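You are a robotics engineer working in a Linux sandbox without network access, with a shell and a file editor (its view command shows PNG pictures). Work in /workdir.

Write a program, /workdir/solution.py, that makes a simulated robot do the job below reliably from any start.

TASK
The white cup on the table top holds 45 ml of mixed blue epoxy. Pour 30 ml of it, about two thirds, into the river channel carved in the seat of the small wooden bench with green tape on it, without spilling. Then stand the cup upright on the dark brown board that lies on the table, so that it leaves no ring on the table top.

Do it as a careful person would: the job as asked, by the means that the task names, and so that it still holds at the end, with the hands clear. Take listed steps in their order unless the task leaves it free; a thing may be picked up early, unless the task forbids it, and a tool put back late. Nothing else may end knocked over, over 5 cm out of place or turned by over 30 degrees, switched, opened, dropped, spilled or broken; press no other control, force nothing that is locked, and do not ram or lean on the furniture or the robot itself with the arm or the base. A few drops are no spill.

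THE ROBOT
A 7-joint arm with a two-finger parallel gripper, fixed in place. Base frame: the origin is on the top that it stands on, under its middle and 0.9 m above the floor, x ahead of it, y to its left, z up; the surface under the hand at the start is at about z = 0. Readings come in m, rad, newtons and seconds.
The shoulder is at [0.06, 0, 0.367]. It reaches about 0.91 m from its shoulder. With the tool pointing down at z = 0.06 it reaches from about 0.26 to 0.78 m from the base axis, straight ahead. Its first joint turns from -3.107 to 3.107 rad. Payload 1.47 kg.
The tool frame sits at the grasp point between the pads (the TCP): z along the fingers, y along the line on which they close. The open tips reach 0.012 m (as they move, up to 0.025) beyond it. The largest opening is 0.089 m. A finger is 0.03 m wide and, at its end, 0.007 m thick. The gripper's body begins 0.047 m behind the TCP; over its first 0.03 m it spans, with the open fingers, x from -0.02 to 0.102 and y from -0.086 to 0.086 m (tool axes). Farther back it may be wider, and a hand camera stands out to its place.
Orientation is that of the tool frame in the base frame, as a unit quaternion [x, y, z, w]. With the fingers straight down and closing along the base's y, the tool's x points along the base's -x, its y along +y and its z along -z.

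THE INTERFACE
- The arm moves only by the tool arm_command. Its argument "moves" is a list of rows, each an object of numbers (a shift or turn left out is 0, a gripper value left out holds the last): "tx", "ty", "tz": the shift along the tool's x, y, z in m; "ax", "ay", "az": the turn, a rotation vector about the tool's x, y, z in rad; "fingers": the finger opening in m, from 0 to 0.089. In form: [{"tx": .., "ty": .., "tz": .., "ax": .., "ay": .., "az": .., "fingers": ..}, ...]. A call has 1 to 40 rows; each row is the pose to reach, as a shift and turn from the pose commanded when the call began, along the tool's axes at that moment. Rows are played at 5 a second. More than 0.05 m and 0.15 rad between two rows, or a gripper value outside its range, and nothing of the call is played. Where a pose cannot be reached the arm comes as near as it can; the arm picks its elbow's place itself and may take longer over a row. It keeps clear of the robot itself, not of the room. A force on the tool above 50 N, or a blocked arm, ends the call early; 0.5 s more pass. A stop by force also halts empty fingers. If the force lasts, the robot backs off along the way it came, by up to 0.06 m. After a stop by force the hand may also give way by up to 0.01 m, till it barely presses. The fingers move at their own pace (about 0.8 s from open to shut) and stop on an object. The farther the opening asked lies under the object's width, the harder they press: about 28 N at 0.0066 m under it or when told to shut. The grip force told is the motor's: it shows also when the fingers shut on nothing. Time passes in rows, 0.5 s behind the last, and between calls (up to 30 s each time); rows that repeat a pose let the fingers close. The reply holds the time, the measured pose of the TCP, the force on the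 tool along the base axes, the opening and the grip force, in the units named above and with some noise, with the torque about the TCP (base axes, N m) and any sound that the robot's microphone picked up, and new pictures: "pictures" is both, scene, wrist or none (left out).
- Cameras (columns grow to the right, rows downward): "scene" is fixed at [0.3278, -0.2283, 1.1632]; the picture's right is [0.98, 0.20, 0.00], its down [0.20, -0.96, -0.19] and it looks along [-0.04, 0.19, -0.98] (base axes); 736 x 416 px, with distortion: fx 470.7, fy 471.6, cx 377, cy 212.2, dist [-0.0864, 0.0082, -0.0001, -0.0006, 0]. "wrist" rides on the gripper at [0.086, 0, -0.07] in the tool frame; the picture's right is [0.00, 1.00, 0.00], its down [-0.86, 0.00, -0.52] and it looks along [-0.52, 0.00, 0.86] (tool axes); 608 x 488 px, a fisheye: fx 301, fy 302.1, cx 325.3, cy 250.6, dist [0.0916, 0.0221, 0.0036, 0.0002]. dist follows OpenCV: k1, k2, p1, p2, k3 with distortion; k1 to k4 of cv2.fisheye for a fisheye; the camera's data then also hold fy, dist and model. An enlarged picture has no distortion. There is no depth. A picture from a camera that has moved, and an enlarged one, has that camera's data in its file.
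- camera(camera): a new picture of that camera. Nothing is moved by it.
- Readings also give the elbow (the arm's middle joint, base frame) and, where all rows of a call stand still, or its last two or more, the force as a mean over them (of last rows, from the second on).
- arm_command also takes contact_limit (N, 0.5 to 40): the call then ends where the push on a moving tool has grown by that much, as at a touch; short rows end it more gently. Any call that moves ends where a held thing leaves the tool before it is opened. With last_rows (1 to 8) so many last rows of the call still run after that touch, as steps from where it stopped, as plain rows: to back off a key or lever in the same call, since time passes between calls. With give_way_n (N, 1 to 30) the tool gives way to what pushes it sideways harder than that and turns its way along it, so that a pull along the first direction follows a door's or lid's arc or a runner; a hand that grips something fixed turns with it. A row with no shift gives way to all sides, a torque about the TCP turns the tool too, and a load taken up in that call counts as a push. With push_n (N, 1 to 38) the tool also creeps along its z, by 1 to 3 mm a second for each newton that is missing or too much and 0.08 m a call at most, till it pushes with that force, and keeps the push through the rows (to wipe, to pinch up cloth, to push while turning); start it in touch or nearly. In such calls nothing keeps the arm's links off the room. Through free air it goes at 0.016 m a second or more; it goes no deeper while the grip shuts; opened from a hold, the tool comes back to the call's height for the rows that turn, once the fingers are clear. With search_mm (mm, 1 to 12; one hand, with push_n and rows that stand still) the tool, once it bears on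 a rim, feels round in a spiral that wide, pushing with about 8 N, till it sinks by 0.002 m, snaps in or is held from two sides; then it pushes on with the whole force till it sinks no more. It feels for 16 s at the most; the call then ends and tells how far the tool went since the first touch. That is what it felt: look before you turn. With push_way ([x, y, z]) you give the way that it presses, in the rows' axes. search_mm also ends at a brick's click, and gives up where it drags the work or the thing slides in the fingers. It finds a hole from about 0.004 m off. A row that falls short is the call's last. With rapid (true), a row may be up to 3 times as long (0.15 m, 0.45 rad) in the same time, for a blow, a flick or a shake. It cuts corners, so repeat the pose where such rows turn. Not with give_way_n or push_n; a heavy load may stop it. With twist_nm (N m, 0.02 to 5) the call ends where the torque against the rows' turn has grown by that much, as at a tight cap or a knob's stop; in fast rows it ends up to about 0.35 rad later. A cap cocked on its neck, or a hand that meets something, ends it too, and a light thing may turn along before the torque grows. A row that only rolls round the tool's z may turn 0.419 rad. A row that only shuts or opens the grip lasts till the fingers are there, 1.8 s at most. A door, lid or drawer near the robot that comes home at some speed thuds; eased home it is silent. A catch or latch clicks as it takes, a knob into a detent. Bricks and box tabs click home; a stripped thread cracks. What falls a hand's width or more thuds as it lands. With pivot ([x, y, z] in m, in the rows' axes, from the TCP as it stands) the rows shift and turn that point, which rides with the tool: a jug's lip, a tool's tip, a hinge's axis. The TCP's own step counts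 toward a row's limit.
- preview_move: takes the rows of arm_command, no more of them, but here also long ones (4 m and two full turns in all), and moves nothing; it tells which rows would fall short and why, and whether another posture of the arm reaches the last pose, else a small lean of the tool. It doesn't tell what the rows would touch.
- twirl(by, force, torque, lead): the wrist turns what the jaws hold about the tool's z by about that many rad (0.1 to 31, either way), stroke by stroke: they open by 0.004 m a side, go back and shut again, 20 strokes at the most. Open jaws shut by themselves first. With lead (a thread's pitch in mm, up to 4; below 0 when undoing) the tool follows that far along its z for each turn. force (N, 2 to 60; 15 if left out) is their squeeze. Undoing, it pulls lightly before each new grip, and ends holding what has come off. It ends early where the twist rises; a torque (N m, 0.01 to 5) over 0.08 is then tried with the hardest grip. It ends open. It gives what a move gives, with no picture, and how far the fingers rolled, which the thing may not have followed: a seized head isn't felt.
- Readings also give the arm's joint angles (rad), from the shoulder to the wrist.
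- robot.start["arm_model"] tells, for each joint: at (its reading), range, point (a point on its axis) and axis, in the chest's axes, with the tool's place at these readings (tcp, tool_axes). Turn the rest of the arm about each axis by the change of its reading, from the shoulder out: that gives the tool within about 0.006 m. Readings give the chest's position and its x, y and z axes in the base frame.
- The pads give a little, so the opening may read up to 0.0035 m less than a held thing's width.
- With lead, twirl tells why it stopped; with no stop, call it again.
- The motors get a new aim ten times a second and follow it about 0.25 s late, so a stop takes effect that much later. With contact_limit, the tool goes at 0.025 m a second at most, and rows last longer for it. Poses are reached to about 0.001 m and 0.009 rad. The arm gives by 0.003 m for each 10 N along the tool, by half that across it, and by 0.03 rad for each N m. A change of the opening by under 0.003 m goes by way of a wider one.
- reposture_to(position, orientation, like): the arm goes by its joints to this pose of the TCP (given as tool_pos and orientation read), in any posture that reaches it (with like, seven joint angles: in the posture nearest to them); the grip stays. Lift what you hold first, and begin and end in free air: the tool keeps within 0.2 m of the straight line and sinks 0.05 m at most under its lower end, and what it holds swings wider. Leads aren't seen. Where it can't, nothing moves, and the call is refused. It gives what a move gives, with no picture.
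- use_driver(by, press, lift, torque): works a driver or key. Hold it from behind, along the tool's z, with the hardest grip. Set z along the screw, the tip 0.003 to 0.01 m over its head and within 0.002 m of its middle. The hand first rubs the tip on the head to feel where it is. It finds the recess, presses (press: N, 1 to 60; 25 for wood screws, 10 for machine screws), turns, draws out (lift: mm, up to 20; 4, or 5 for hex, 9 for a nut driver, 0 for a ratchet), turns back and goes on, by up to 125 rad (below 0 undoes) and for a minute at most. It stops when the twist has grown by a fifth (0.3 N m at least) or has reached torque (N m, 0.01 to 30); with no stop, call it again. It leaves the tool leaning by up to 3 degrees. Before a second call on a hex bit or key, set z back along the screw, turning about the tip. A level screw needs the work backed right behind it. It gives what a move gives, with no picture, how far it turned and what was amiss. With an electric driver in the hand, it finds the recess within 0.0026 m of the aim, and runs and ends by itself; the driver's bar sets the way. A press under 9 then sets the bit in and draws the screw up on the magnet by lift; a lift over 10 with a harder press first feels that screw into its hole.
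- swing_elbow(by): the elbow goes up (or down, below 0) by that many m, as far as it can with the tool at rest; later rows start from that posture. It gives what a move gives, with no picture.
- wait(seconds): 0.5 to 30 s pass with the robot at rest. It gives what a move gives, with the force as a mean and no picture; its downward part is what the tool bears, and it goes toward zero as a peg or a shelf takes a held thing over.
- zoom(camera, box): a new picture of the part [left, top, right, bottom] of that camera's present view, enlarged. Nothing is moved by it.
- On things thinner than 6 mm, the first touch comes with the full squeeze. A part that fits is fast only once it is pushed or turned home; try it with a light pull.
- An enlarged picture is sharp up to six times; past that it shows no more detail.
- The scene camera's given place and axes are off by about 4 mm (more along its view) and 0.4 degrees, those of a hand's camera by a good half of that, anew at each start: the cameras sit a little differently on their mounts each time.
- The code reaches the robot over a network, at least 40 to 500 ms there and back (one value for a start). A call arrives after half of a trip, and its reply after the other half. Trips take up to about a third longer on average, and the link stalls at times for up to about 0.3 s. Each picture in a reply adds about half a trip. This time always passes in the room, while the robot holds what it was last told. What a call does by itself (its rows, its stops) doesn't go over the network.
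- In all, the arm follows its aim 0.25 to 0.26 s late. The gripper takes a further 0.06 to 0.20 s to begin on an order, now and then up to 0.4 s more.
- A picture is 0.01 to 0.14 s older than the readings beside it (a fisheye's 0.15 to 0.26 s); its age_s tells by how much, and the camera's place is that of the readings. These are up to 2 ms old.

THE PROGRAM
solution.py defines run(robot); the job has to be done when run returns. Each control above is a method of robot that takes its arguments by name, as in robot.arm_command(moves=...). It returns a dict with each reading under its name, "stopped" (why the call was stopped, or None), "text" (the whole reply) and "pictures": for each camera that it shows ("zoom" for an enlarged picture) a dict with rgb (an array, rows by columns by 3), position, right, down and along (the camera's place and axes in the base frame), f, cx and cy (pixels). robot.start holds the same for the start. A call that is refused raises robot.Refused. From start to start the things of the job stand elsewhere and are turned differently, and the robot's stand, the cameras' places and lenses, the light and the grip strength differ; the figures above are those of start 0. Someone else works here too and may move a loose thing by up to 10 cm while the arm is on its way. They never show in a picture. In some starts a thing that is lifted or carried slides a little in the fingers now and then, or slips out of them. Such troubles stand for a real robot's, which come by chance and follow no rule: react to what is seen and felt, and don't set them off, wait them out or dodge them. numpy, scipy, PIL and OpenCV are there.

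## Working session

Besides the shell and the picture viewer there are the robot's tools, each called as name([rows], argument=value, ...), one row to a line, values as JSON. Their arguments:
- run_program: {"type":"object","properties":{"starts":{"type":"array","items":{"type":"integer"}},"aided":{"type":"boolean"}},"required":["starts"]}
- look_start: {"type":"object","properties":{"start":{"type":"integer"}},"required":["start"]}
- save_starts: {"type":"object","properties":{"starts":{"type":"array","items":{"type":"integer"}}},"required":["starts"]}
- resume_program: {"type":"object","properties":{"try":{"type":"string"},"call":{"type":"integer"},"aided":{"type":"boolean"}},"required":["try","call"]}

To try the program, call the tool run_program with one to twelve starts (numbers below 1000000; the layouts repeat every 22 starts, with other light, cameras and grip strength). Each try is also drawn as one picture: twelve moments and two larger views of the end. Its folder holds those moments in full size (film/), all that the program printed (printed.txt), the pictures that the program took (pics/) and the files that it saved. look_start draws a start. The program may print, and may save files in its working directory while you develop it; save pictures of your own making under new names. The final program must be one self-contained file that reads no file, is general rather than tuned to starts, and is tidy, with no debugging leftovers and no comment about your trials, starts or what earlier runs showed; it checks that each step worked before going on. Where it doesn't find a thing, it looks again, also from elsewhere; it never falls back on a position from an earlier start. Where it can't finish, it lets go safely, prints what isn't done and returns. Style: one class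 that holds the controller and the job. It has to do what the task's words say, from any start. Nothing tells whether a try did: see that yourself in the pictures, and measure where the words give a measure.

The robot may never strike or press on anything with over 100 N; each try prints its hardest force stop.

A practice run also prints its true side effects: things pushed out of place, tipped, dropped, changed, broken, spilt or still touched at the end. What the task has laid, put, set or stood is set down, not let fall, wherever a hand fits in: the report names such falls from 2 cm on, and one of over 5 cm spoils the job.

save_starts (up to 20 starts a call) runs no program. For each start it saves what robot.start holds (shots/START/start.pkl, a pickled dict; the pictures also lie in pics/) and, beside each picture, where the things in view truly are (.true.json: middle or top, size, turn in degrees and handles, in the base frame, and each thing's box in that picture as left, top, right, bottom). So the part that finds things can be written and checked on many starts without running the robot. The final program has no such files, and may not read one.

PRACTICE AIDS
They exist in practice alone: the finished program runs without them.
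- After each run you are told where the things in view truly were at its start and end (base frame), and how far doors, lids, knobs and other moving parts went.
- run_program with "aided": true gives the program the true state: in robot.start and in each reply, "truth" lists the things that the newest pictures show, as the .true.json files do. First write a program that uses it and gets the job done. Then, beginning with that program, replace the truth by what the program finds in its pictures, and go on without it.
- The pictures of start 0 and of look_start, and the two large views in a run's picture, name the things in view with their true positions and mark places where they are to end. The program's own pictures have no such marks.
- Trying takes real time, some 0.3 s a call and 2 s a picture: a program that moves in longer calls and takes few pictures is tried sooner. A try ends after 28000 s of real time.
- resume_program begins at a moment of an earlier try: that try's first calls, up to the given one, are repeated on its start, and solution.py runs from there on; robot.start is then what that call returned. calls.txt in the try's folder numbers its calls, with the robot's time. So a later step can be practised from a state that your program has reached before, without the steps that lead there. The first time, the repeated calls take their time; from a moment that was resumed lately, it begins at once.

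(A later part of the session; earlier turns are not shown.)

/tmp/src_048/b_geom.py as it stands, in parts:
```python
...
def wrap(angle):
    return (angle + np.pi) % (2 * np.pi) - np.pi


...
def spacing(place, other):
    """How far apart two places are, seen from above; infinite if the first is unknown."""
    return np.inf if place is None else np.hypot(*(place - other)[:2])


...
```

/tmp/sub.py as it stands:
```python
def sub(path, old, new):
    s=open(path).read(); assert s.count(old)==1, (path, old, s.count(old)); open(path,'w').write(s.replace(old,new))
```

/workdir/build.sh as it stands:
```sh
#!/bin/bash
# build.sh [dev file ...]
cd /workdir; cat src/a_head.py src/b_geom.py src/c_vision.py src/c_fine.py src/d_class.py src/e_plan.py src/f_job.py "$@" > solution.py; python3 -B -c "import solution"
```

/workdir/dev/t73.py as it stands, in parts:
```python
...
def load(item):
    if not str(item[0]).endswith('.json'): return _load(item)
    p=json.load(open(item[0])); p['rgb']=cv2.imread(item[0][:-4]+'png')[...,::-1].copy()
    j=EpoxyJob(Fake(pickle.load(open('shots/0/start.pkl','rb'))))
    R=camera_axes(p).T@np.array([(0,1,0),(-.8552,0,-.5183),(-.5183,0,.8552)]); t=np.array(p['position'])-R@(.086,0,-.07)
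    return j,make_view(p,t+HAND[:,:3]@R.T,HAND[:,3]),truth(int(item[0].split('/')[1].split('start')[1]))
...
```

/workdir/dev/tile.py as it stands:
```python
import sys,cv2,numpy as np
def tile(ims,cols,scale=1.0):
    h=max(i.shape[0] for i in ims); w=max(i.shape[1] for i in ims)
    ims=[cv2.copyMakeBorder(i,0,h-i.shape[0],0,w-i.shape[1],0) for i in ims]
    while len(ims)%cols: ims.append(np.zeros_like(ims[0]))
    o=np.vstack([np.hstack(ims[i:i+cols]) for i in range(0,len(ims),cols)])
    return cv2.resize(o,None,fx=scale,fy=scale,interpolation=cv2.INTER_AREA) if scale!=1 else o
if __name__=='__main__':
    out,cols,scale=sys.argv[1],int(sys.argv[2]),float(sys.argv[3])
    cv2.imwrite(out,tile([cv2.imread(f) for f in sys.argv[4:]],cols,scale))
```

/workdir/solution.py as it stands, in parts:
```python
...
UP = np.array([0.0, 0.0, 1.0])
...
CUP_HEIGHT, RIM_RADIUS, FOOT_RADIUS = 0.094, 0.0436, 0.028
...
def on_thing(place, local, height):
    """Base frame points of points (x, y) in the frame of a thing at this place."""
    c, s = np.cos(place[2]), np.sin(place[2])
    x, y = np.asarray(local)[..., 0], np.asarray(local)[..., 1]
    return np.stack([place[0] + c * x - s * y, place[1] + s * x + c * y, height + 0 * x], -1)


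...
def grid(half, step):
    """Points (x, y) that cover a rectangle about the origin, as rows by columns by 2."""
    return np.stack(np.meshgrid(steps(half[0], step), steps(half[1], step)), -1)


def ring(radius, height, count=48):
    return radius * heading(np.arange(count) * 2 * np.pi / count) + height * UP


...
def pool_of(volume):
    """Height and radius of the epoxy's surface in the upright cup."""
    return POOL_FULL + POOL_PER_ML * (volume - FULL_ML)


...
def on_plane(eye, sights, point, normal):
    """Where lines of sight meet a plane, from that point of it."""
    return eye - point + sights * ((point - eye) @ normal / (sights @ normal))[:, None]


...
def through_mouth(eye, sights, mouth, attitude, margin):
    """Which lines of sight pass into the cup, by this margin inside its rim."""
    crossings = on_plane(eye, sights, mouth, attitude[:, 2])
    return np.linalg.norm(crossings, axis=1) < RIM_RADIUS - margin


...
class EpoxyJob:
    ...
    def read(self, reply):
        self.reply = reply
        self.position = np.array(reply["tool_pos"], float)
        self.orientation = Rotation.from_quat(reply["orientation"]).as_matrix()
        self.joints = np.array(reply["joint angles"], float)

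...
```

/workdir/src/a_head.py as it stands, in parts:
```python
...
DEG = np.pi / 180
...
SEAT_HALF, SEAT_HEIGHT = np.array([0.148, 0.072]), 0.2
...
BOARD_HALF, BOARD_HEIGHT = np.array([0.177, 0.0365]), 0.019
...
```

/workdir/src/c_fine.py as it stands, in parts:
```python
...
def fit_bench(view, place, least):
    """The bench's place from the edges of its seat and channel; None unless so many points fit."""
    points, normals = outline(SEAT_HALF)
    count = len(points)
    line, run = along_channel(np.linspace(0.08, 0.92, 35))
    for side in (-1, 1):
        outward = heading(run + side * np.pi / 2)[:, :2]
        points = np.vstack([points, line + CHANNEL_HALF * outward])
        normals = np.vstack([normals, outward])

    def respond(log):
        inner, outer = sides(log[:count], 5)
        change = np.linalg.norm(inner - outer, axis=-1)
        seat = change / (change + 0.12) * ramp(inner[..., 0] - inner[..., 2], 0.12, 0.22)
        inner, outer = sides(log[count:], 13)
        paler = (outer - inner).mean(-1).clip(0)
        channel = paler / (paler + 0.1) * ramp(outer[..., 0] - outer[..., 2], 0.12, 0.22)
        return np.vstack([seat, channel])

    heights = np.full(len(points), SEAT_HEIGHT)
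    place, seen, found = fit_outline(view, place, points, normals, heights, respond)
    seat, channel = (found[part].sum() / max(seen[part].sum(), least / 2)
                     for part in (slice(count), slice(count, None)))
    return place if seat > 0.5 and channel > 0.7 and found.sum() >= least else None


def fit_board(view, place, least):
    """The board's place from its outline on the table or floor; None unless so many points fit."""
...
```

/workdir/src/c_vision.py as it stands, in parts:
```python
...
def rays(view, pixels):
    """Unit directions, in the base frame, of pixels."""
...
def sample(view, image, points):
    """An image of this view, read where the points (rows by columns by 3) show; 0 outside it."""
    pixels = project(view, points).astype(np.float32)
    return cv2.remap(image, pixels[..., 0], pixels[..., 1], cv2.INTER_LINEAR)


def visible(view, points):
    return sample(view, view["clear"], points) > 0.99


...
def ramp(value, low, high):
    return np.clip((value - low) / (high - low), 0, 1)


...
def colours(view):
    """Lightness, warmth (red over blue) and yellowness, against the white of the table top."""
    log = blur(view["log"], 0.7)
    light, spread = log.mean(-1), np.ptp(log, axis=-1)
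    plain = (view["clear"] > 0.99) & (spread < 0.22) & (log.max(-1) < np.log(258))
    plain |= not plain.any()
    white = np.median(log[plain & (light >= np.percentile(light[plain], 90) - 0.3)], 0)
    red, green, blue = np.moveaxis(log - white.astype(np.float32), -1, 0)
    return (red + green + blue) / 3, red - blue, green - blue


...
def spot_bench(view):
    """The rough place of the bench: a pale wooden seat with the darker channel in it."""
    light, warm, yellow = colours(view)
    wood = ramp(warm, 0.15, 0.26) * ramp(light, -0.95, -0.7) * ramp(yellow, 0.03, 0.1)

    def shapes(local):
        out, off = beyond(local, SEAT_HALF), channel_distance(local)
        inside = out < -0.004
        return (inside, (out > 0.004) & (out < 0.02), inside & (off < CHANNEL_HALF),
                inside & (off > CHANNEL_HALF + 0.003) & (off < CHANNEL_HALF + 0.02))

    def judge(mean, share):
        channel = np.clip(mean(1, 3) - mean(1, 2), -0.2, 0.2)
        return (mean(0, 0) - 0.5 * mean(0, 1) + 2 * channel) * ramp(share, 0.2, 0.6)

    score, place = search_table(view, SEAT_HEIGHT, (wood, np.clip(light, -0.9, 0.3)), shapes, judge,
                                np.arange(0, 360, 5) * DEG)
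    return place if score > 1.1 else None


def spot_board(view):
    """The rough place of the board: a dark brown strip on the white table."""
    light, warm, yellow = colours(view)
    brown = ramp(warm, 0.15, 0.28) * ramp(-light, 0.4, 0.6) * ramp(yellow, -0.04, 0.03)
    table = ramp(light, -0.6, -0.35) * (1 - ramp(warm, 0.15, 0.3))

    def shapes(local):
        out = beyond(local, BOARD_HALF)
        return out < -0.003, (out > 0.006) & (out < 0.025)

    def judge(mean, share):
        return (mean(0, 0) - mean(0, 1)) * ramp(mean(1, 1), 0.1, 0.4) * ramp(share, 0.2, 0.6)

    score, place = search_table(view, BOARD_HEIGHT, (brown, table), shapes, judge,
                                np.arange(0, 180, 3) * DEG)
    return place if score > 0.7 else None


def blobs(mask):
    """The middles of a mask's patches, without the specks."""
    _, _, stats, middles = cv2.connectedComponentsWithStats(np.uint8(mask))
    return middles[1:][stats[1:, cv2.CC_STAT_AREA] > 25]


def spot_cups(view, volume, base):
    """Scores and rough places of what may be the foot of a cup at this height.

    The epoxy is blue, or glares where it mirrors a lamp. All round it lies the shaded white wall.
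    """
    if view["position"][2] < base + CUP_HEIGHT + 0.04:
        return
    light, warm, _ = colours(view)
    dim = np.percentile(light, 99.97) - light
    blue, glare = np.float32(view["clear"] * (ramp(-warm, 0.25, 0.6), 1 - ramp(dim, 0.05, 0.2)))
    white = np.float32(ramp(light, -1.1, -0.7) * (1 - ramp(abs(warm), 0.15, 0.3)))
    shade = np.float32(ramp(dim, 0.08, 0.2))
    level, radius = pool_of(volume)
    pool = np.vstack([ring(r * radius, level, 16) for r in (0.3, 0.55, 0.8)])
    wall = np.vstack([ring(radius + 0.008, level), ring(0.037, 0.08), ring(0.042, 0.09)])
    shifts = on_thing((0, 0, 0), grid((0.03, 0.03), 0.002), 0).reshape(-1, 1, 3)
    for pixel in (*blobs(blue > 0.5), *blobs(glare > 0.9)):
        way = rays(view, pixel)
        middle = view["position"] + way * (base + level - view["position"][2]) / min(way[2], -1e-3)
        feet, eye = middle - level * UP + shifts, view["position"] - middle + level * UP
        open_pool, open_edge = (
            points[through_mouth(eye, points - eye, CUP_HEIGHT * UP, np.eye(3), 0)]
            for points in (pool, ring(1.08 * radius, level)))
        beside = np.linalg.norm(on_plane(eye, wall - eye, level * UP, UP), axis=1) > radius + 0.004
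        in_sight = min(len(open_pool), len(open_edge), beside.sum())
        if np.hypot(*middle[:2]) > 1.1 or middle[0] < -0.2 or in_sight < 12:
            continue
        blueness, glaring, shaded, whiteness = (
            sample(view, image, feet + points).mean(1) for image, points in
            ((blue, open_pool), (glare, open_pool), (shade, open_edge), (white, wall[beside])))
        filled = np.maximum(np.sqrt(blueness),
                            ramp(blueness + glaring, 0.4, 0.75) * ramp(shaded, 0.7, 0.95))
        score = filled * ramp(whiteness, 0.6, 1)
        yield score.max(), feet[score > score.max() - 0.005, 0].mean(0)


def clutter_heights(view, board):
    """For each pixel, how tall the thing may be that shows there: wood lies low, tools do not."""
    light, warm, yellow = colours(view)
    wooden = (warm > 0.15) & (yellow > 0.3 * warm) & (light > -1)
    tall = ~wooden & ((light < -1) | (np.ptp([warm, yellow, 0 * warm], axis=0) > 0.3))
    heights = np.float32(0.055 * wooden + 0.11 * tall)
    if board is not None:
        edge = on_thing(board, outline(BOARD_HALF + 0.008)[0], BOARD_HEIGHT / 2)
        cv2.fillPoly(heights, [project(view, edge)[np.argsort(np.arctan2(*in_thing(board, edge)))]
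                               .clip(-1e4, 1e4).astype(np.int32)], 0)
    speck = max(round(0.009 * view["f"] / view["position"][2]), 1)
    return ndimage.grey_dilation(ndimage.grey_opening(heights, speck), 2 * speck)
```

```bash
cd /workdir; cat > /tmp/e3.py <<'E'
s=open('src/c_vision.py').read()
a=s.index('def spot_cups'); b=s.index('def clutter_heights')
s=s[:a]+'''def spot_cups(view, volume, base):
    """Scores and rough places of what may be the foot of a cup at this height.

    The epoxy is dark blue against the white wall round it. Where it mirrors a lamp it glares,
    and then it is known by the ring of shade on that wall.
    """
    if view["position"][2] < base + CUP_HEIGHT + 0.04:
        return
    light, warm, _ = colours(view)
    dim = float(np.percentile(light, 99.97)) - light
    blue, glare = view["clear"] * (ramp(-warm, 0.25, 0.6), 1 - ramp(dim, 0.05, 0.2))
    white = ramp(light, -1.1, -0.7) * (1 - ramp(abs(warm), 0.15, 0.3))
    liquid, shade = np.dstack([blue, glare, blue * light]), ramp(dim, 0.08, 0.2)
    level, radius = pool_of(volume)
    disc = np.vstack([ring(r * radius, level, 16) for r in (0.3, 0.55, 0.8)])
    collar = ring(radius + 0.008, level, 32)
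    rings = np.vstack([collar, ring(0.037, 0.08, 32), ring(0.042, 0.09, 32)])
    shifts = on_thing((0, 0, 0), grid((0.03, 0.03), 0.0025), 0).reshape(-1, 1, 3)
    for pixel in (*blobs(blue > 0.5), *blobs(glare > 0.9)):
        way = rays(view, pixel)
        middle = view["position"] + way * (base + level - view["position"][2]) / min(way[2], -1e-3)
        feet, eye = middle - level * UP + shifts, view["position"] - middle + level * UP
        pool, edge = (points[through_mouth(eye, points - eye, CUP_HEIGHT * UP, np.eye(3), 0)]
                      for points in (disc, ring(1.08 * radius, level)))
        wall = rings[np.hypot(*on_plane(eye, rings - eye, level * UP, UP).T[:2]) > radius + 0.004]
        if np.hypot(*middle[:2]) > 1.1 or middle[0] < -0.2 or min(map(len, (pool, edge, wall))) < 12:
            continue
        blueness, glaring, blue_light = sample(view, liquid, feet + pool).mean(1).T
        contrast = sample(view, light, feet + collar).mean(1) - blue_light / (blueness + 1e-3)
        as_blue = np.sqrt(blueness) * ramp(contrast, 0.15, 0.45)
        as_mirror = (ramp(blueness + glaring, 0.4, 0.75) * ramp(glaring, 0.05, 0.15)
                     * ramp(sample(view, shade, feet + edge).mean(1), 0.7, 0.95)
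                     * ramp(len(pool), 16, 32))
        whiteness = sample(view, white, feet + wall).mean(1)
        score = np.maximum(as_blue, as_mirror) * ramp(whiteness, 0.6, 1)
        yield score.max(), feet[score > score.max() - 0.005, 0].mean(0)


'''+s[b:]
open('src/c_vision.py','w').write(s)
E
python /tmp/e3.py; ./build.sh; awk 'length>100' solution.py; export OMP_NUM_THREADS=1 OPENBLAS_NUM_THREADS=1; time python dev/t73.py
```

```text
        if np.hypot(*middle[:2]) > 1.1 or middle[0] < -0.2 or min(map(len, (pool, edge, wall))) < 12:
time [0.34342897 0.51845121 1.48130584] 844 found old 713 new [731, 721, 697, 671]
scene err new [ 5.3 10.1 16.  19.3] old [ 5.7 12.5 17.9 22.6]
wrist err new [ 3.4 11.6 13.6 14.9] old [ 3.7 10.8 16.5 21.4]
TRUE weak
  8 wrist 0.00 dnan old 0.95
  31 wrist 0.00 dnan old 0.89
  1015 scene 0.17 d29 old 0.00
  1007 scene 0.40 d27 old 0.00
  runs/026_start0/v004.pkl scene 0.35 45 0.50 d9 old 0.50
  runs/038_start102/v070.pkl wrist 0.17 15 0.52 d1 old 0.56
  1013 scene 0.55 d13 old 0.53
  1045 scene 0.66 d11 old 0.66
  29 scene 0.76 d13 old 0.70
  1017 scene 0.84 d3 old 0.00
FALSE strong
  runs/050_start139/pics/006_wrist.json wrist 0.63 d950 [-0.13 -0.59 -0.  ] true 0.00
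  runs/050_start139/pics/012_wrist.json wrist 0.63 d951 [-0.13 -0.59 -0.  ] true 0.00
  29 scene 0.54 d944 [-0.15 -0.57 -0.  ] true 0.76
  runs/020_start0/v004.pkl scene 0.35 45 0.53 d491 [ 0.17  0.27 -0.  ] true 0.00
  1045 scene 0.45 d574 [ 0.23 -0.08 -0.  ] true 0.66
  6 wrist 0.43 d145 [0.36 0.11 0.  ] true 1.00
  runs/050_start139/pics/040_wrist.json wrist 0.41 d804 [ 0.09 -0.52 -0.  ] true 0.00
  runs/028_start16/v004.pkl scene 0.35 45 0.39 d433 [-0.19  0.25 -0.  ] true 1.00
  runs/049_start134/v093.pkl scene 0.35 15 0.38 d349 [ 0.46 -0.45 -0.  ] true 0.59
  1054 wrist 0.37 d498 [ 0.39 -0.07 -0.  ] true 0.00
  26 scene 0.37 d449 [ 0.24 -0.1  -0.  ] true 0.99
  1027 wrist 0.36 d139 [ 0.4  -0.11  0.  ] true 0.90
  runs/026_start0/v004.pkl scene 0.35 45 0.35 d453 [ 0.2   0.25 -0.  ] true 0.50
  1018 scene 0.35 d168 [ 0.33 -0.05 -0.  ] true 1.00
  1043 wrist 0.34 d250 [ 0.34 -0.07  0.  ] true 0.00
  runs/046_start13/v012.pkl scene 0.35 45 0.34 d529 [ 0.43 -0.38  0.  ] true 1.00
  runs/020_start24/v004.pkl scene 0.36 45 0.33 d295 [ 0.33 -0.09 -0.  ] true 0.00
  28 wrist 0.33 d182 [0.31 0.08 0.  ] true 0.00
  1049 wrist 0.33 d133 [ 0.39 -0.12  0.  ] true 0.95
  31 wrist 0.32 d236 [ 0.35 -0.08 -0.  ] true 0.00
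  1012 wrist 0.32 d245 [ 0.65 -0.12  0.  ] true 0.00
  27 wrist 0.32 d399 [ 0.29 -0.07  0.  ] true 0.00
  runs/034_start30/v004.pkl scene 0.36 45 0.32 d258 [ 0.52 -0.46 -0.  ] true 0.45
  runs/034_start32/v004.pkl scene 0.36 45 0.31 d192 [ 0.74 -0.08 -0.  ] true 0.93
real	4m36.655s
user	7m32.043s
sys	0m40.443s
```

View /workdir/out/cupfalse.png

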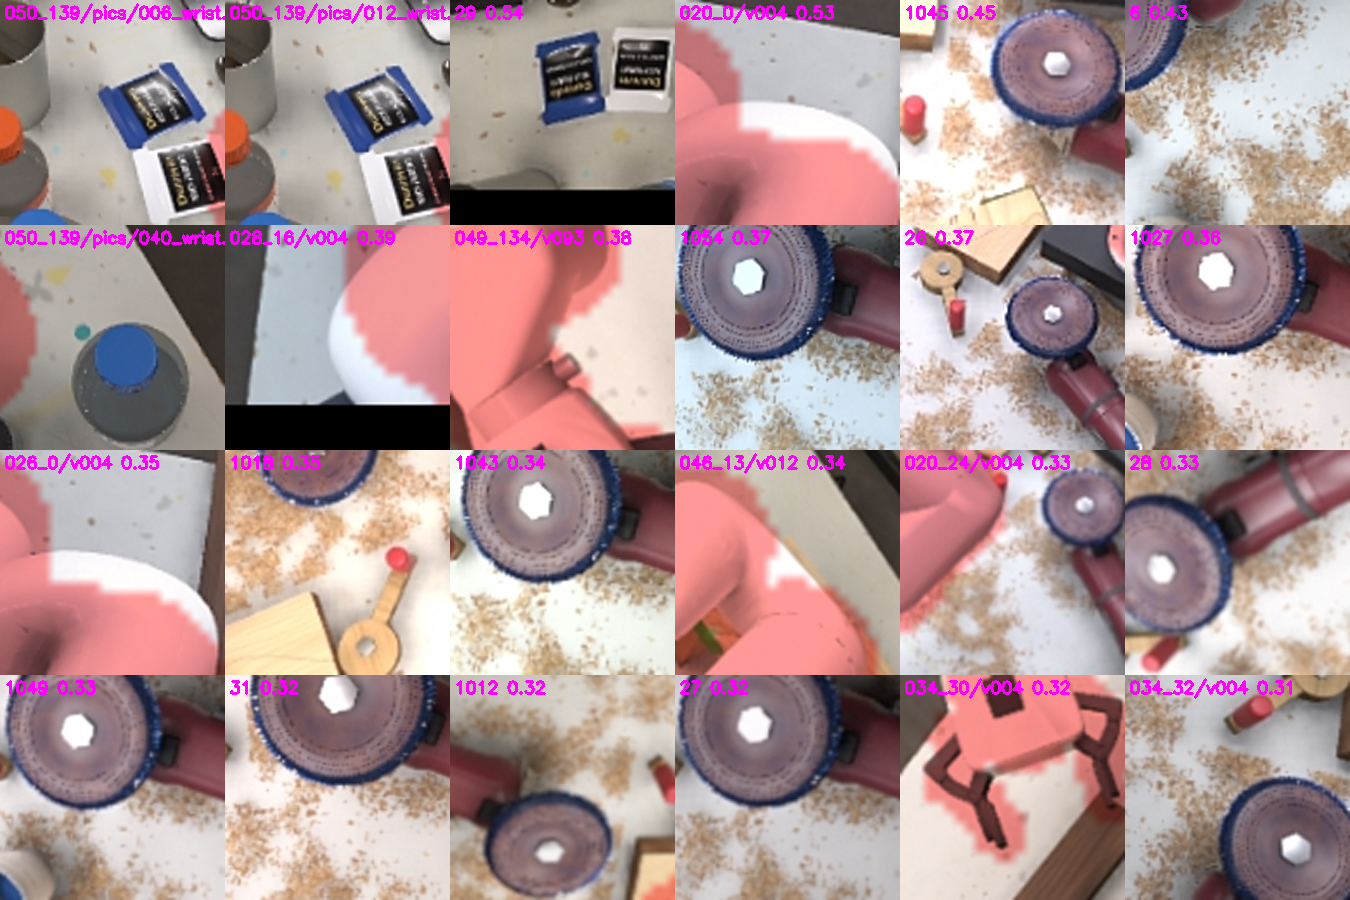

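```bash
cd /workdir; python dev/tile.py out/hard.png 2 1.0 $(for n in 1045 1034 1006 1049 1051 1017; do echo shots/$n/pics/000_scene.png; done)
```

```text
(no output)
```

View /workdir/out/hard.png

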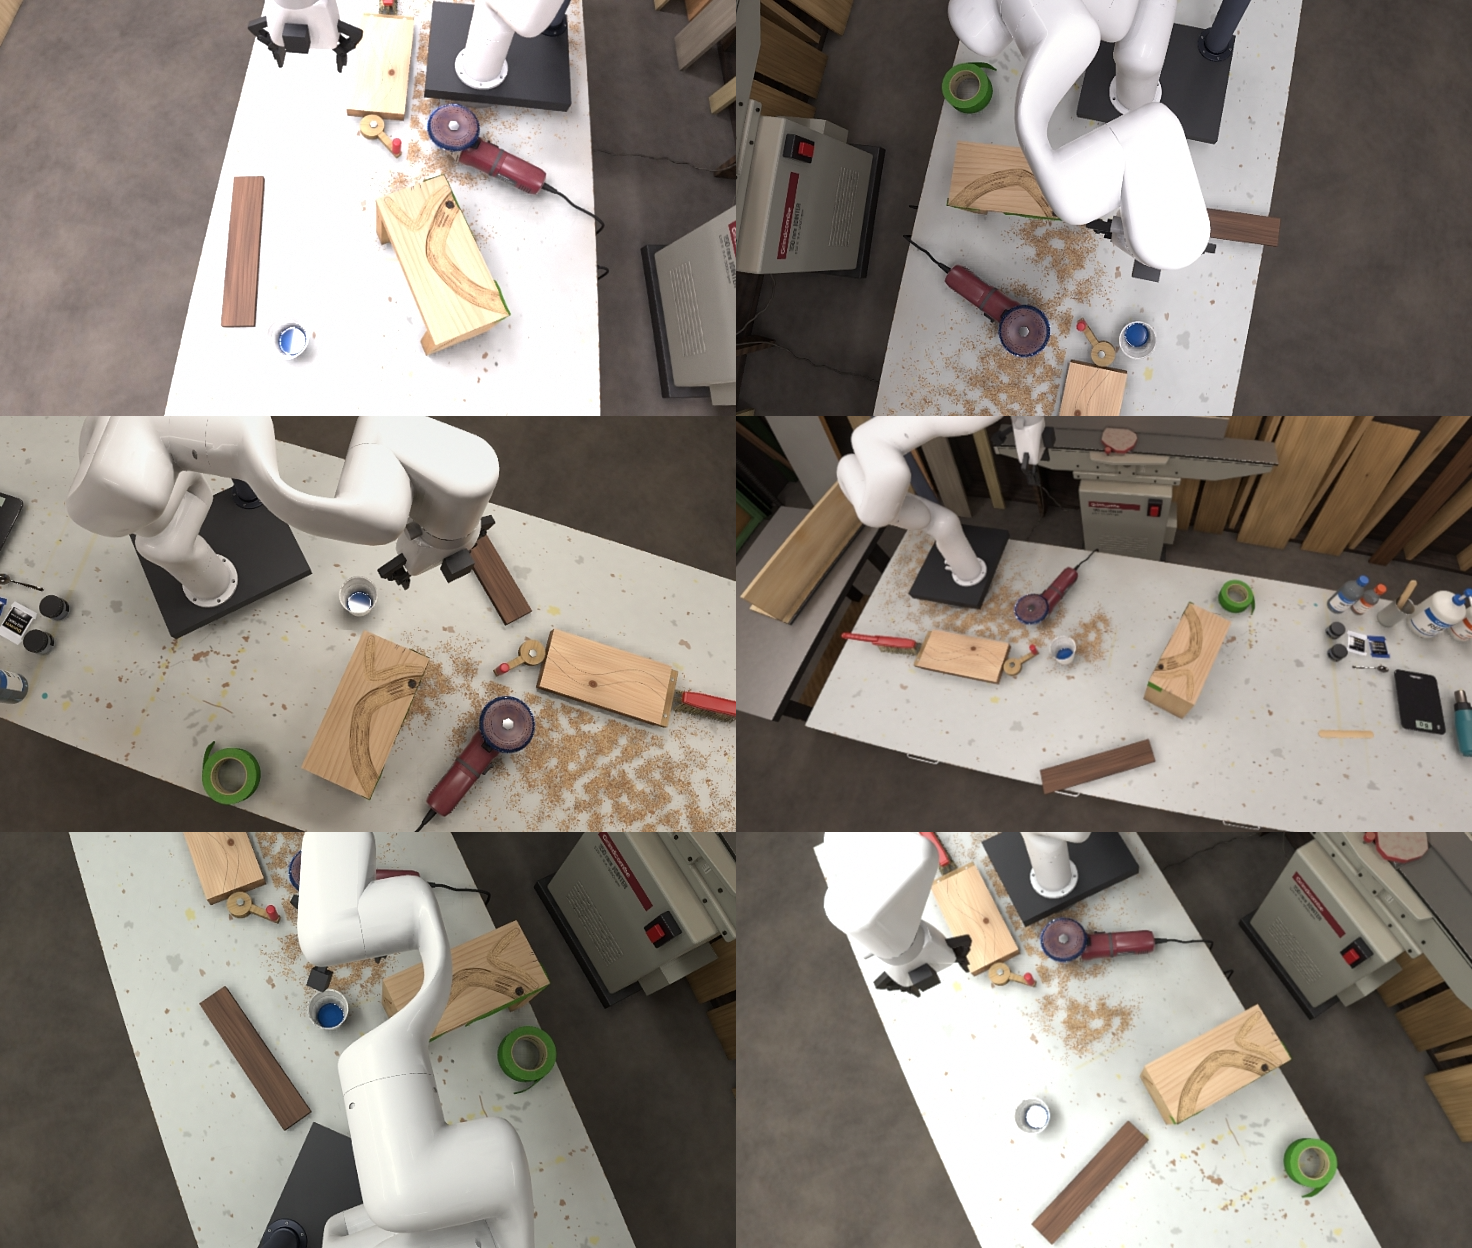

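```bash
cd /workdir; cat > /tmp/e4.py <<'E'
import sys; sys.path.insert(0,'/tmp')
from sub import sub
sub('src/c_vision.py','''        if np.hypot(*middle[:2]) > 1.1 or middle[0] < -0.2 or min(map(len, (pool, edge, wall))) < 12:
''','''        if min(map(len, (pool, edge, wall))) < 10 or np.hypot(*middle[:2]) > 1 or middle[0] < -0.2:
''')
sub('src/c_vision.py','''    plain = (view["clear"] > 0.99) & (spread < 0.22) & (log.max(-1) < np.log(258))
    plain |= not plain.any()
    white = np.median(log[plain & (light >= np.percentile(light[plain], 90) - 0.3)], 0)
''','''    plain = (view["clear"] > 0.99) & (spread < 0.22)
    plain |= not plain.any()
    plain &= light >= np.percentile(light[plain], 90) - 0.3
    unclipped = plain & (log.max(-1) < np.log(258))
    white = np.median(log[unclipped if unclipped.any() else plain], 0)
''')
E
python /tmp/e4.py; ./build.sh; cat > dev/t75.py <<'E'
import sys; sys.path.insert(0,'dev'); sys.path.insert(0,'.')
from t73 import *
_s=S.search_table; LAST=[]
def st(*a):
    r=_s(*a); LAST.append(r); return r
S.search_table=st
_f=S.fit_outline; FO=[]
def fo(*a):
    r=_f(*a); FO.append(r); return r
S.fit_outline=fo
def one(item):
    j,v,T=load(item); b=np.r_[T['model bench']['centre'][:2],T['model bench']['yaw']*DEG]; bo=np.r_[T['walnut offcut']['centre'][:2],(T['walnut offcut']['yaw']+90)*DEG]
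    d=[float(np.mean(x-y)) for x,y in zip(colours(v),OLD.colours(v))]
    spot_bench(v); s,p=LAST[-1]; ok=fit_bench(v,p,70) is not None; _,seen,found=FO[-1]; n=len(seen)-70
    o=[item[:2],np.round(d,2),visible(v,on_thing(b,grid(SEAT_HALF,.01),.2)).mean(),s,spacing(p,b)+.1*abs(wrap(p[2]-b[2])),ok,f'{found[:n].sum()}/{seen[:n].sum()} {found[n:].sum()}/{seen[n:].sum()}']
    spot_board(v); s,p=LAST[-1]; ok=fit_board(v,p,70) is not None; _,seen,found=FO[-1]
    return o+[visible(v,on_thing(bo,grid(BOARD_HALF,.01),.019)).mean(),s,spacing(p,bo),ok,f'{found.sum()}/{seen.sum()}']
if __name__=='__main__':
    items=[(n,c) for n in sorted(int(m[6:]) for m in glob.glob('shots/*')) for c in ('scene','wrist')]
    with Pool(2) as p: O=p.map(one,items,4)
    print('white changed'); [print(' ',o[0],o[1]) for o in O if abs(o[1]).max()>.04]
    for name,k,th in (('bench',2,1.1),('board',7,.7)):
        print(name,'missed or weak though visible')
        for o in O:
            if o[k]>.7 and (o[k+1]<th+.07 or o[k+2]>.04 or not o[k+3]): print(' ',o[0],np.round(o[k:k+3],3),*o[k+3:k+5])
        print(name,'false'); 
        for o in sorted([o for o in O if o[k+2]>.05],key=lambda o:-o[k+1])[:6]: print(' ',o[0],np.round(o[k:k+3],3),*o[k+3:k+5])
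        print(name,'false that pass the fit',[(o[0],round(o[k+1],2)) for o in O if o[k+2]>.05 and o[k+3]])
        print(name,'true that pass the fit but not the score',[(o[0],round(o[k+1],2)) for o in O if o[k+2]<.05 and o[k+3] and o[k+1]<th])
E
export OMP_NUM_THREADS=1 OPENBLAS_NUM_THREADS=1; time python dev/t75.py
```

```text
white changed
  (1005, 'wrist') [-0.05  0.   -0.  ]
  (1026, 'scene') [-0.08 -0.    0.  ]
  (1030, 'wrist') [-0.06  0.01  0.  ]
  (1045, 'scene') [-0.46  0.09  0.03]
bench missed or weak though visible
  (15, 'wrist') [0.944 1.166 0.016] False 75/123 35/69
  (30, 'wrist') [0.963 1.142 0.006] True 106/123 57/70
  (35, 'scene') [1.    1.115 0.013] True 91/144 64/70
  (1015, 'wrist') [0.987 1.169 0.02 ] True 135/136 65/70
  (1018, 'scene') [1.    1.11  0.022] True 116/144 67/70
  (1018, 'wrist') [0.796 1.162 0.003] True 103/102 65/70
  (1033, 'scene') [1.    1.153 0.006] True 139/144 56/70
  (1044, 'scene') [1.    1.156 0.013] True 127/144 60/70
  (1045, 'scene') [1.    0.721 0.601] False 12/144 15/70
  (1048, 'wrist') [0.871 1.157 0.012] True 110/112 64/68
  (1049, 'scene') [1.    1.227 0.007] False 67/144 70/70
bench false
  (22, 'wrist') [0.32  1.017 0.243] False 28/72 20/50
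  (1027, 'wrist') [0.452 0.99  0.079] False 15/71 17/44
  (10, 'wrist') [0.544 0.978 0.261] False 23/86 24/50
  (1, 'wrist') [0.503 0.953 0.061] False 45/78 26/45
  (139, 'wrist') [0.138 0.948 0.312] False 40/87 16/53
  (33, 'wrist') [0.069 0.937 0.222] False 19/102 7/22
bench false that pass the fit []
bench true that pass the fit but not the score [((1034, 'scene'), 0.95), ((1051, 'scene'), 0.92)]
board missed or weak though visible
  (22, 'wrist') [1.    0.591 0.   ] True 136/136
  (1006, 'wrist') [0.886 0.767 0.014] True 115/115
  (1037, 'wrist') [1.    0.706 0.004] True 108/136
  (1045, 'scene') [1.    0.115 1.163] False 1/72
board false
  (1016, 'wrist') [0.423 0.896 0.412] False 61/116
  (26, 'wrist') [0.    0.808 0.443] False 65/129
  (1036, 'wrist') [0.438 0.704 0.059] False 54/82
  (21, 'wrist') [0.36  0.637 0.076] False 45/79
  (1005, 'wrist') [0.21  0.614 0.53 ] False 14/87
  (1039, 'wrist') [0.321 0.581 0.568] False 43/97
board false that pass the fit []
board true that pass the fit but not the score [((22, 'wrist'), 0.59)]
real	2m12.668s
user	4m14.687s
sys	0m5.296s
```

```bash
cd /workdir; cat > /tmp/e5.py <<'E'
import sys; sys.path.insert(0,'/tmp')
from sub import sub
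sub('src/c_vision.py','''    plain &= light >= np.percentile(light[plain], 90) - 0.3
    unclipped = plain & (log.max(-1) < np.log(258))
    white = np.median(log[unclipped if unclipped.any() else plain], 0)
''','''    white = np.median(log[plain & (light >= np.percentile(light[plain], 90) - 0.3)], 0)
''')
sub('src/c_vision.py','score > 1.1 else','score > 0.9 else')
sub('src/c_vision.py','score > 0.7 else','score > 0.55 else')
sub('src/c_fine.py','seat > 0.5 and','seat > 0.4 and')
E
python /tmp/e5.py; ./build.sh; sed -i "s/('bench',2,1.1),('board',7,.7)/('bench',2,.9),('board',7,.55)/" dev/t75.py; export OMP_NUM_THREADS=1 OPENBLAS_NUM_THREADS=1; time python dev/t75.py
```

```text
white changed
  (1, 'wrist') [-0.15 -0.01 -0.01]
  (6, 'wrist') [-0.15  0.02  0.01]
  (12, 'scene') [-0.05  0.02  0.01]
  (13, 'scene') [-0.11  0.02  0.01]
  (17, 'wrist') [-0.06  0.01  0.  ]
  (19, 'wrist') [-0.05  0.02  0.01]
  (22, 'wrist') [-0.11  0.08  0.03]
  (23, 'wrist') [-0.1   0.04  0.01]
  (28, 'wrist') [-0.09 -0.    0.  ]
  (31, 'wrist') [-0.1   0.02  0.01]
  (33, 'wrist') [-0.12  0.   -0.01]
  (34, 'wrist') [-0.09  0.01  0.  ]
  (1000, 'scene') [-0.11  0.02  0.01]
  (1000, 'wrist') [-0.06  0.02  0.01]
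  (1005, 'wrist') [-0.2   0.03  0.01]
  (1006, 'wrist') [-0.15  0.03  0.01]
  (1009, 'wrist') [-0.15 -0.01 -0.  ]
  (1013, 'wrist') [-0.18  0.06  0.01]
  (1014, 'wrist') [-0.07  0.01  0.  ]
  (1015, 'wrist') [-0.09  0.    0.  ]
  (1017, 'scene') [-0.13  0.03  0.01]
  (1018, 'scene') [-0.08  0.03  0.01]
  (1018, 'wrist') [-0.1   0.03  0.  ]
  (1025, 'scene') [-0.05  0.   -0.  ]
  (1025, 'wrist') [-0.06  0.01  0.  ]
  (1026, 'scene') [-0.18  0.01  0.01]
  (1027, 'wrist') [-0.06  0.01  0.01]
  (1029, 'wrist') [-0.16  0.03  0.01]
  (1030, 'scene') [-0.05  0.    0.  ]
  (1030, 'wrist') [-0.16  0.01  0.  ]
  (1031, 'wrist') [-0.05  0.01  0.01]
  (1032, 'wrist') [-0.11  0.01  0.01]
  (1033, 'wrist') [-0.1   0.01  0.  ]
  (1034, 'wrist') [-0.08  0.02  0.01]
  (1036, 'wrist') [-0.08  0.02  0.01]
  (1042, 'wrist') [-0.12  0.05  0.02]
  (1043, 'wrist') [-0.08  0.01 -0.  ]
  (1045, 'scene') [-0.59  0.13  0.04]
  (1048, 'wrist') [-0.14  0.07  0.02]
  (1049, 'wrist') [-0.05  0.01  0.  ]
  (1054, 'wrist') [-0.06 -0.01 -0.  ]
  (1057, 'wrist') [-0.06  0.02  0.01]
bench missed or weak though visible
  (15, 'wrist') [0.944 1.166 0.016] False 75/123 35/69
  (1045, 'scene') [1.    0.726 0.601] False 12/144 15/70
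bench false
  (22, 'wrist') [0.32  1.006 0.243] False 28/72 20/50
  (1027, 'wrist') [0.452 0.992 0.079] False 15/71 17/44
  (10, 'wrist') [0.544 0.978 0.261] False 23/86 24/50
  (139, 'wrist') [0.138 0.94  0.312] False 40/87 16/53
  (1024, 'wrist') [0.402 0.927 0.095] False 6/83 4/39
  (33, 'wrist') [0.069 0.919 0.222] False 19/102 7/22
bench false that pass the fit []
bench true that pass the fit but not the score []
board missed or weak though visible
  (1045, 'scene') [1.    0.419 0.012] True 136/136
board false
  (1016, 'wrist') [0.423 0.896 0.412] False 61/116
  (26, 'wrist') [0.    0.807 0.443] False 65/129
  (21, 'wrist') [0.36  0.637 0.076] False 45/79
  (1005, 'wrist') [0.21  0.606 0.53 ] False 14/87
  (1039, 'wrist') [0.321 0.581 0.568] False 43/97
  (27, 'wrist') [0.006 0.552 0.231] False 26/81
board false that pass the fit []
board true that pass the fit but not the score [((1045, 'scene'), 0.42)]
real	2m19.750s
user	4m27.603s
sys	0m4.909s
```

```bash
cd /workdir; ./build.sh; awk 'length>100' solution.py; diff /tmp/plain_050.py solution.py | head -150; export OMP_NUM_THREADS=1 OPENBLAS_NUM_THREADS=1; time python dev/t73.py
```

```text
468c468
<     plain = (view["clear"] > 0.99) & (spread < 0.22) & (log.max(-1) < np.log(258))
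---
>     plain = (view["clear"] > 0.99) & (spread < 0.22)
527c527
<     return place if score > 1.1 else None
---
>     return place if score > 0.9 else None
545c545
<     return place if score > 0.7 else None
---
>     return place if score > 0.55 else None
548,549c548,561
< def spot_cup(view, volume, base):
<     """A score and the rough place of a cup's foot at this height: blue with white all round it."""
---
> def blobs(mask):
>     """The middles of a mask's patches, without the specks."""
>     _, _, stats, middles = cv2.connectedComponentsWithStats(np.uint8(mask))
>     return middles[1:][stats[1:, cv2.CC_STAT_AREA] > 25]
> 
> 
> def spot_cups(view, volume, base):
>     """Scores and rough places of what may be the foot of a cup at this height.
> 
>     The epoxy is dark blue against the white wall round it. Where it mirrors a lamp it glares,
>     and then it is known by the ring of shade on that wall.
>     """
>     if view["position"][2] < base + CUP_HEIGHT + 0.04:
>         return
550a563,566
>     dim = float(np.percentile(light, 99.97)) - light
>     blue, glare = view["clear"] * (ramp(-warm, 0.25, 0.6), 1 - ramp(dim, 0.05, 0.2))
>     white = ramp(light, -1.1, -0.7) * (1 - ramp(abs(warm), 0.15, 0.3))
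>     liquid, shade = np.dstack([blue, glare, blue * light]), ramp(dim, 0.08, 0.2)
552,559c568,573
<     blue = (ramp(-warm, 0.25, 0.6) * view["clear"]).astype(np.float32)
<     white = (ramp(light, -1.1, -0.7) * (1 - ramp(abs(warm), 0.15, 0.3))).astype(np.float32)
<     _, _, stats, middles = cv2.connectedComponentsWithStats((blue > 0.5).astype(np.uint8))
<     pool = np.vstack([ring(r * radius, level, 16) for r in (0.3, 0.6, 0.85)])
<     wall = np.vstack([ring(radius + 0.008, level), ring(0.037, 0.08), ring(0.042, 0.09)])
<     shifts = on_thing((0, 0, 0), grid((0.03, 0.03), 0.002), 0).reshape(-1, 1, 3)
<     best = (0.45, None)
<     for way in rays(view, middles)[1:][stats[1:, cv2.CC_STAT_AREA] > 25]:
---
>     disc = np.vstack([ring(r * radius, level, 16) for r in (0.3, 0.55, 0.8)])
>     collar = ring(radius + 0.008, level, 32)
>     rings = np.vstack([collar, ring(0.037, 0.08, 32), ring(0.042, 0.09, 32)])
>     shifts = on_thing((0, 0, 0), grid((0.03, 0.03), 0.0025), 0).reshape(-1, 1, 3)
>     for pixel in (*blobs(blue > 0.5), *blobs(glare > 0.9)):
>         way = rays(view, pixel)
561,567c575,579
<         if np.hypot(*middle[:2]) > 1.1 or middle[0] < -0.2:
<             continue
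<         feet = middle - level * UP + shifts
<         to_eye = view["position"] - middle
<         at_rim = pool + to_eye * (CUP_HEIGHT - level) / to_eye[2]
<         open_pool = pool[np.hypot(at_rim[:, 0], at_rim[:, 1]) < RIM_RADIUS]
<         if len(open_pool) < 12:
---
>         feet, eye = middle - level * UP + shifts, view["position"] - middle + level * UP
>         pool, edge = (points[through_mouth(eye, points - eye, CUP_HEIGHT * UP, np.eye(3), 0)]
>                       for points in (disc, ring(1.08 * radius, level)))
>         wall = rings[np.hypot(*on_plane(eye, rings - eye, level * UP, UP).T[:2]) > radius + 0.004]
>         if min(map(len, (pool, edge, wall))) < 10 or np.hypot(*middle[:2]) > 1 or middle[0] < -0.2:
569,574c581,589
<         on_pool = wall + to_eye * (level - wall[:, 2:]) / to_eye[2]
<         open_wall = wall[np.hypot(on_pool[:, 0], on_pool[:, 1]) > radius + 0.004]
<         whiteness = sample(view, white, feet + open_wall).mean(1)
<         score = np.sqrt(sample(view, blue, feet + open_pool).mean(1)) * ramp(whiteness, 0.6, 1)
<         best = max(best, (score.max(), feet[score.argmax(), 0]), key=score_of)
<     return best
---
>         blueness, glaring, blue_light = sample(view, liquid, feet + pool).mean(1).T
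>         contrast = sample(view, light, feet + collar).mean(1) - blue_light / (blueness + 1e-3)
>         as_blue = np.sqrt(blueness) * ramp(contrast, 0.15, 0.45)
>         as_mirror = (ramp(blueness + glaring, 0.4, 0.75) * ramp(glaring, 0.05, 0.15)
>                      * ramp(sample(view, shade, feet + edge).mean(1), 0.7, 0.95)
>                      * ramp(len(pool), 16, 32))
>         whiteness = sample(view, white, feet + wall).mean(1)
>         score = np.maximum(as_blue, as_mirror) * ramp(whiteness, 0.6, 1)
>         yield score.max(), feet[score > score.max() - 0.005, 0].mean(0)
656c671
<     return place if seat > 0.5 and channel > 0.7 and found.sum() >= least else None
---
>     return place if seat > 0.4 and channel > 0.7 and found.sum() >= least else None
1020,1022c1035,1039
<             spots = [spot_cup(view, self.volume, base) for base in (0.0, BOARD_HEIGHT, SEAT_HEIGHT)]
<             spots = [(score, foot) for score, foot in spots
<                      if foot is not None and abs(foot[2] - self.support(foot)) < 0.001]
---
>             # A poor likeness will do only near the place where the cup is known to have stood.
>             spots = [(score, foot) for base in (0.0, BOARD_HEIGHT, SEAT_HEIGHT)
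>                      for score, foot in spot_cups(view, self.volume, base)
>                      if abs(base - self.support(foot)) < 0.001
>                      and score > (0.45 if spacing(self.cup, foot) < 0.15 else 0.72)]
1036c1053
<             if place is None or name == "cup" and near is not None:
---
>             if place is None or name == "cup" and spacing(near, place) < 0.06:
time [0.27310669 0.39120119 1.13007569] 844 found old 713 new [732, 722, 698, 671]
scene err new [ 5.3 10.1 16.  19.3] old [ 5.7 12.5 17.9 22.6]
wrist err new [ 3.4 11.6 13.6 14.9] old [ 3.7 10.8 16.5 21.4]
TRUE weak
  31 wrist 0.00 dnan old 0.89
  1015 scene 0.17 d29 old 0.00
  1007 scene 0.40 d27 old 0.00
  runs/026_start0/v004.pkl scene 0.35 45 0.50 d9 old 0.50
  runs/038_start102/v070.pkl wrist 0.17 15 0.52 d1 old 0.56
  1013 scene 0.55 d13 old 0.53
  1045 scene 0.66 d10 old 0.66
  29 scene 0.76 d13 old 0.70
  1017 scene 0.84 d3 old 0.00
FALSE strong
  runs/050_start139/pics/006_wrist.json wrist 0.63 d950 [-0.13 -0.59 -0.  ] true 0.00
  runs/050_start139/pics/012_wrist.json wrist 0.63 d951 [-0.13 -0.59 -0.  ] true 0.00
  29 scene 0.54 d944 [-0.15 -0.57 -0.  ] true 0.76
  runs/020_start0/v004.pkl scene 0.35 45 0.53 d491 [ 0.17  0.27 -0.  ] true 0.00
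  runs/038_start100/v087.pkl wrist 0.36 23 0.49 d134 [ 0.54 -0.79  0.  ] true 0.25
  runs/038_start100/v083.pkl wrist 0.36 23 0.48 d134 [ 0.54 -0.79  0.  ] true 0.26
  runs/038_start100/v079.pkl wrist 0.35 23 0.48 d135 [ 0.54 -0.79  0.  ] true 0.25
  runs/050_start139/pics/040_wrist.json wrist 0.41 d804 [ 0.09 -0.52 -0.  ] true 0.00
  runs/028_start16/v004.pkl scene 0.35 45 0.39 d433 [-0.19  0.25 -0.  ] true 1.00
  runs/049_start134/v093.pkl scene 0.35 15 0.38 d349 [ 0.46 -0.45 -0.  ] true 0.59
  1054 wrist 0.37 d498 [ 0.39 -0.06 -0.  ] true 0.00
  runs/026_start0/v004.pkl scene 0.35 45 0.35 d453 [ 0.2   0.25 -0.  ] true 0.50
  26 scene 0.35 d449 [ 0.24 -0.1  -0.  ] true 0.99
  1027 wrist 0.34 d139 [ 0.4  -0.11  0.  ] true 0.88
  runs/020_start24/v004.pkl scene 0.36 45 0.34 d295 [ 0.33 -0.09 -0.  ] true 0.00
  1043 wrist 0.33 d249 [ 0.34 -0.07  0.  ] true 0.00
  runs/046_start13/v012.pkl scene 0.35 45 0.33 d529 [ 0.43 -0.38  0.  ] true 1.00
  1012 wrist 0.32 d245 [ 0.65 -0.12  0.  ] true 0.00
  27 wrist 0.32 d399 [ 0.29 -0.07  0.  ] true 0.00
  runs/034_start30/v004.pkl scene 0.36 45 0.32 d258 [ 0.52 -0.46 -0.  ] true 0.45
  28 wrist 0.32 d182 [0.31 0.08 0.  ] true 0.00
  1049 wrist 0.32 d133 [ 0.39 -0.12  0.  ] true 0.93
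  runs/034_start32/v004.pkl scene 0.36 45 0.31 d192 [ 0.74 -0.08 -0.  ] true 0.93
  runs/050_start139/pics/064_wrist.json wrist 0.30 d779 [ 0.11 -0.5  -0.  ] true 0.00
real	3m38.301s
user	6m28.025s
sys	0m34.832s
```

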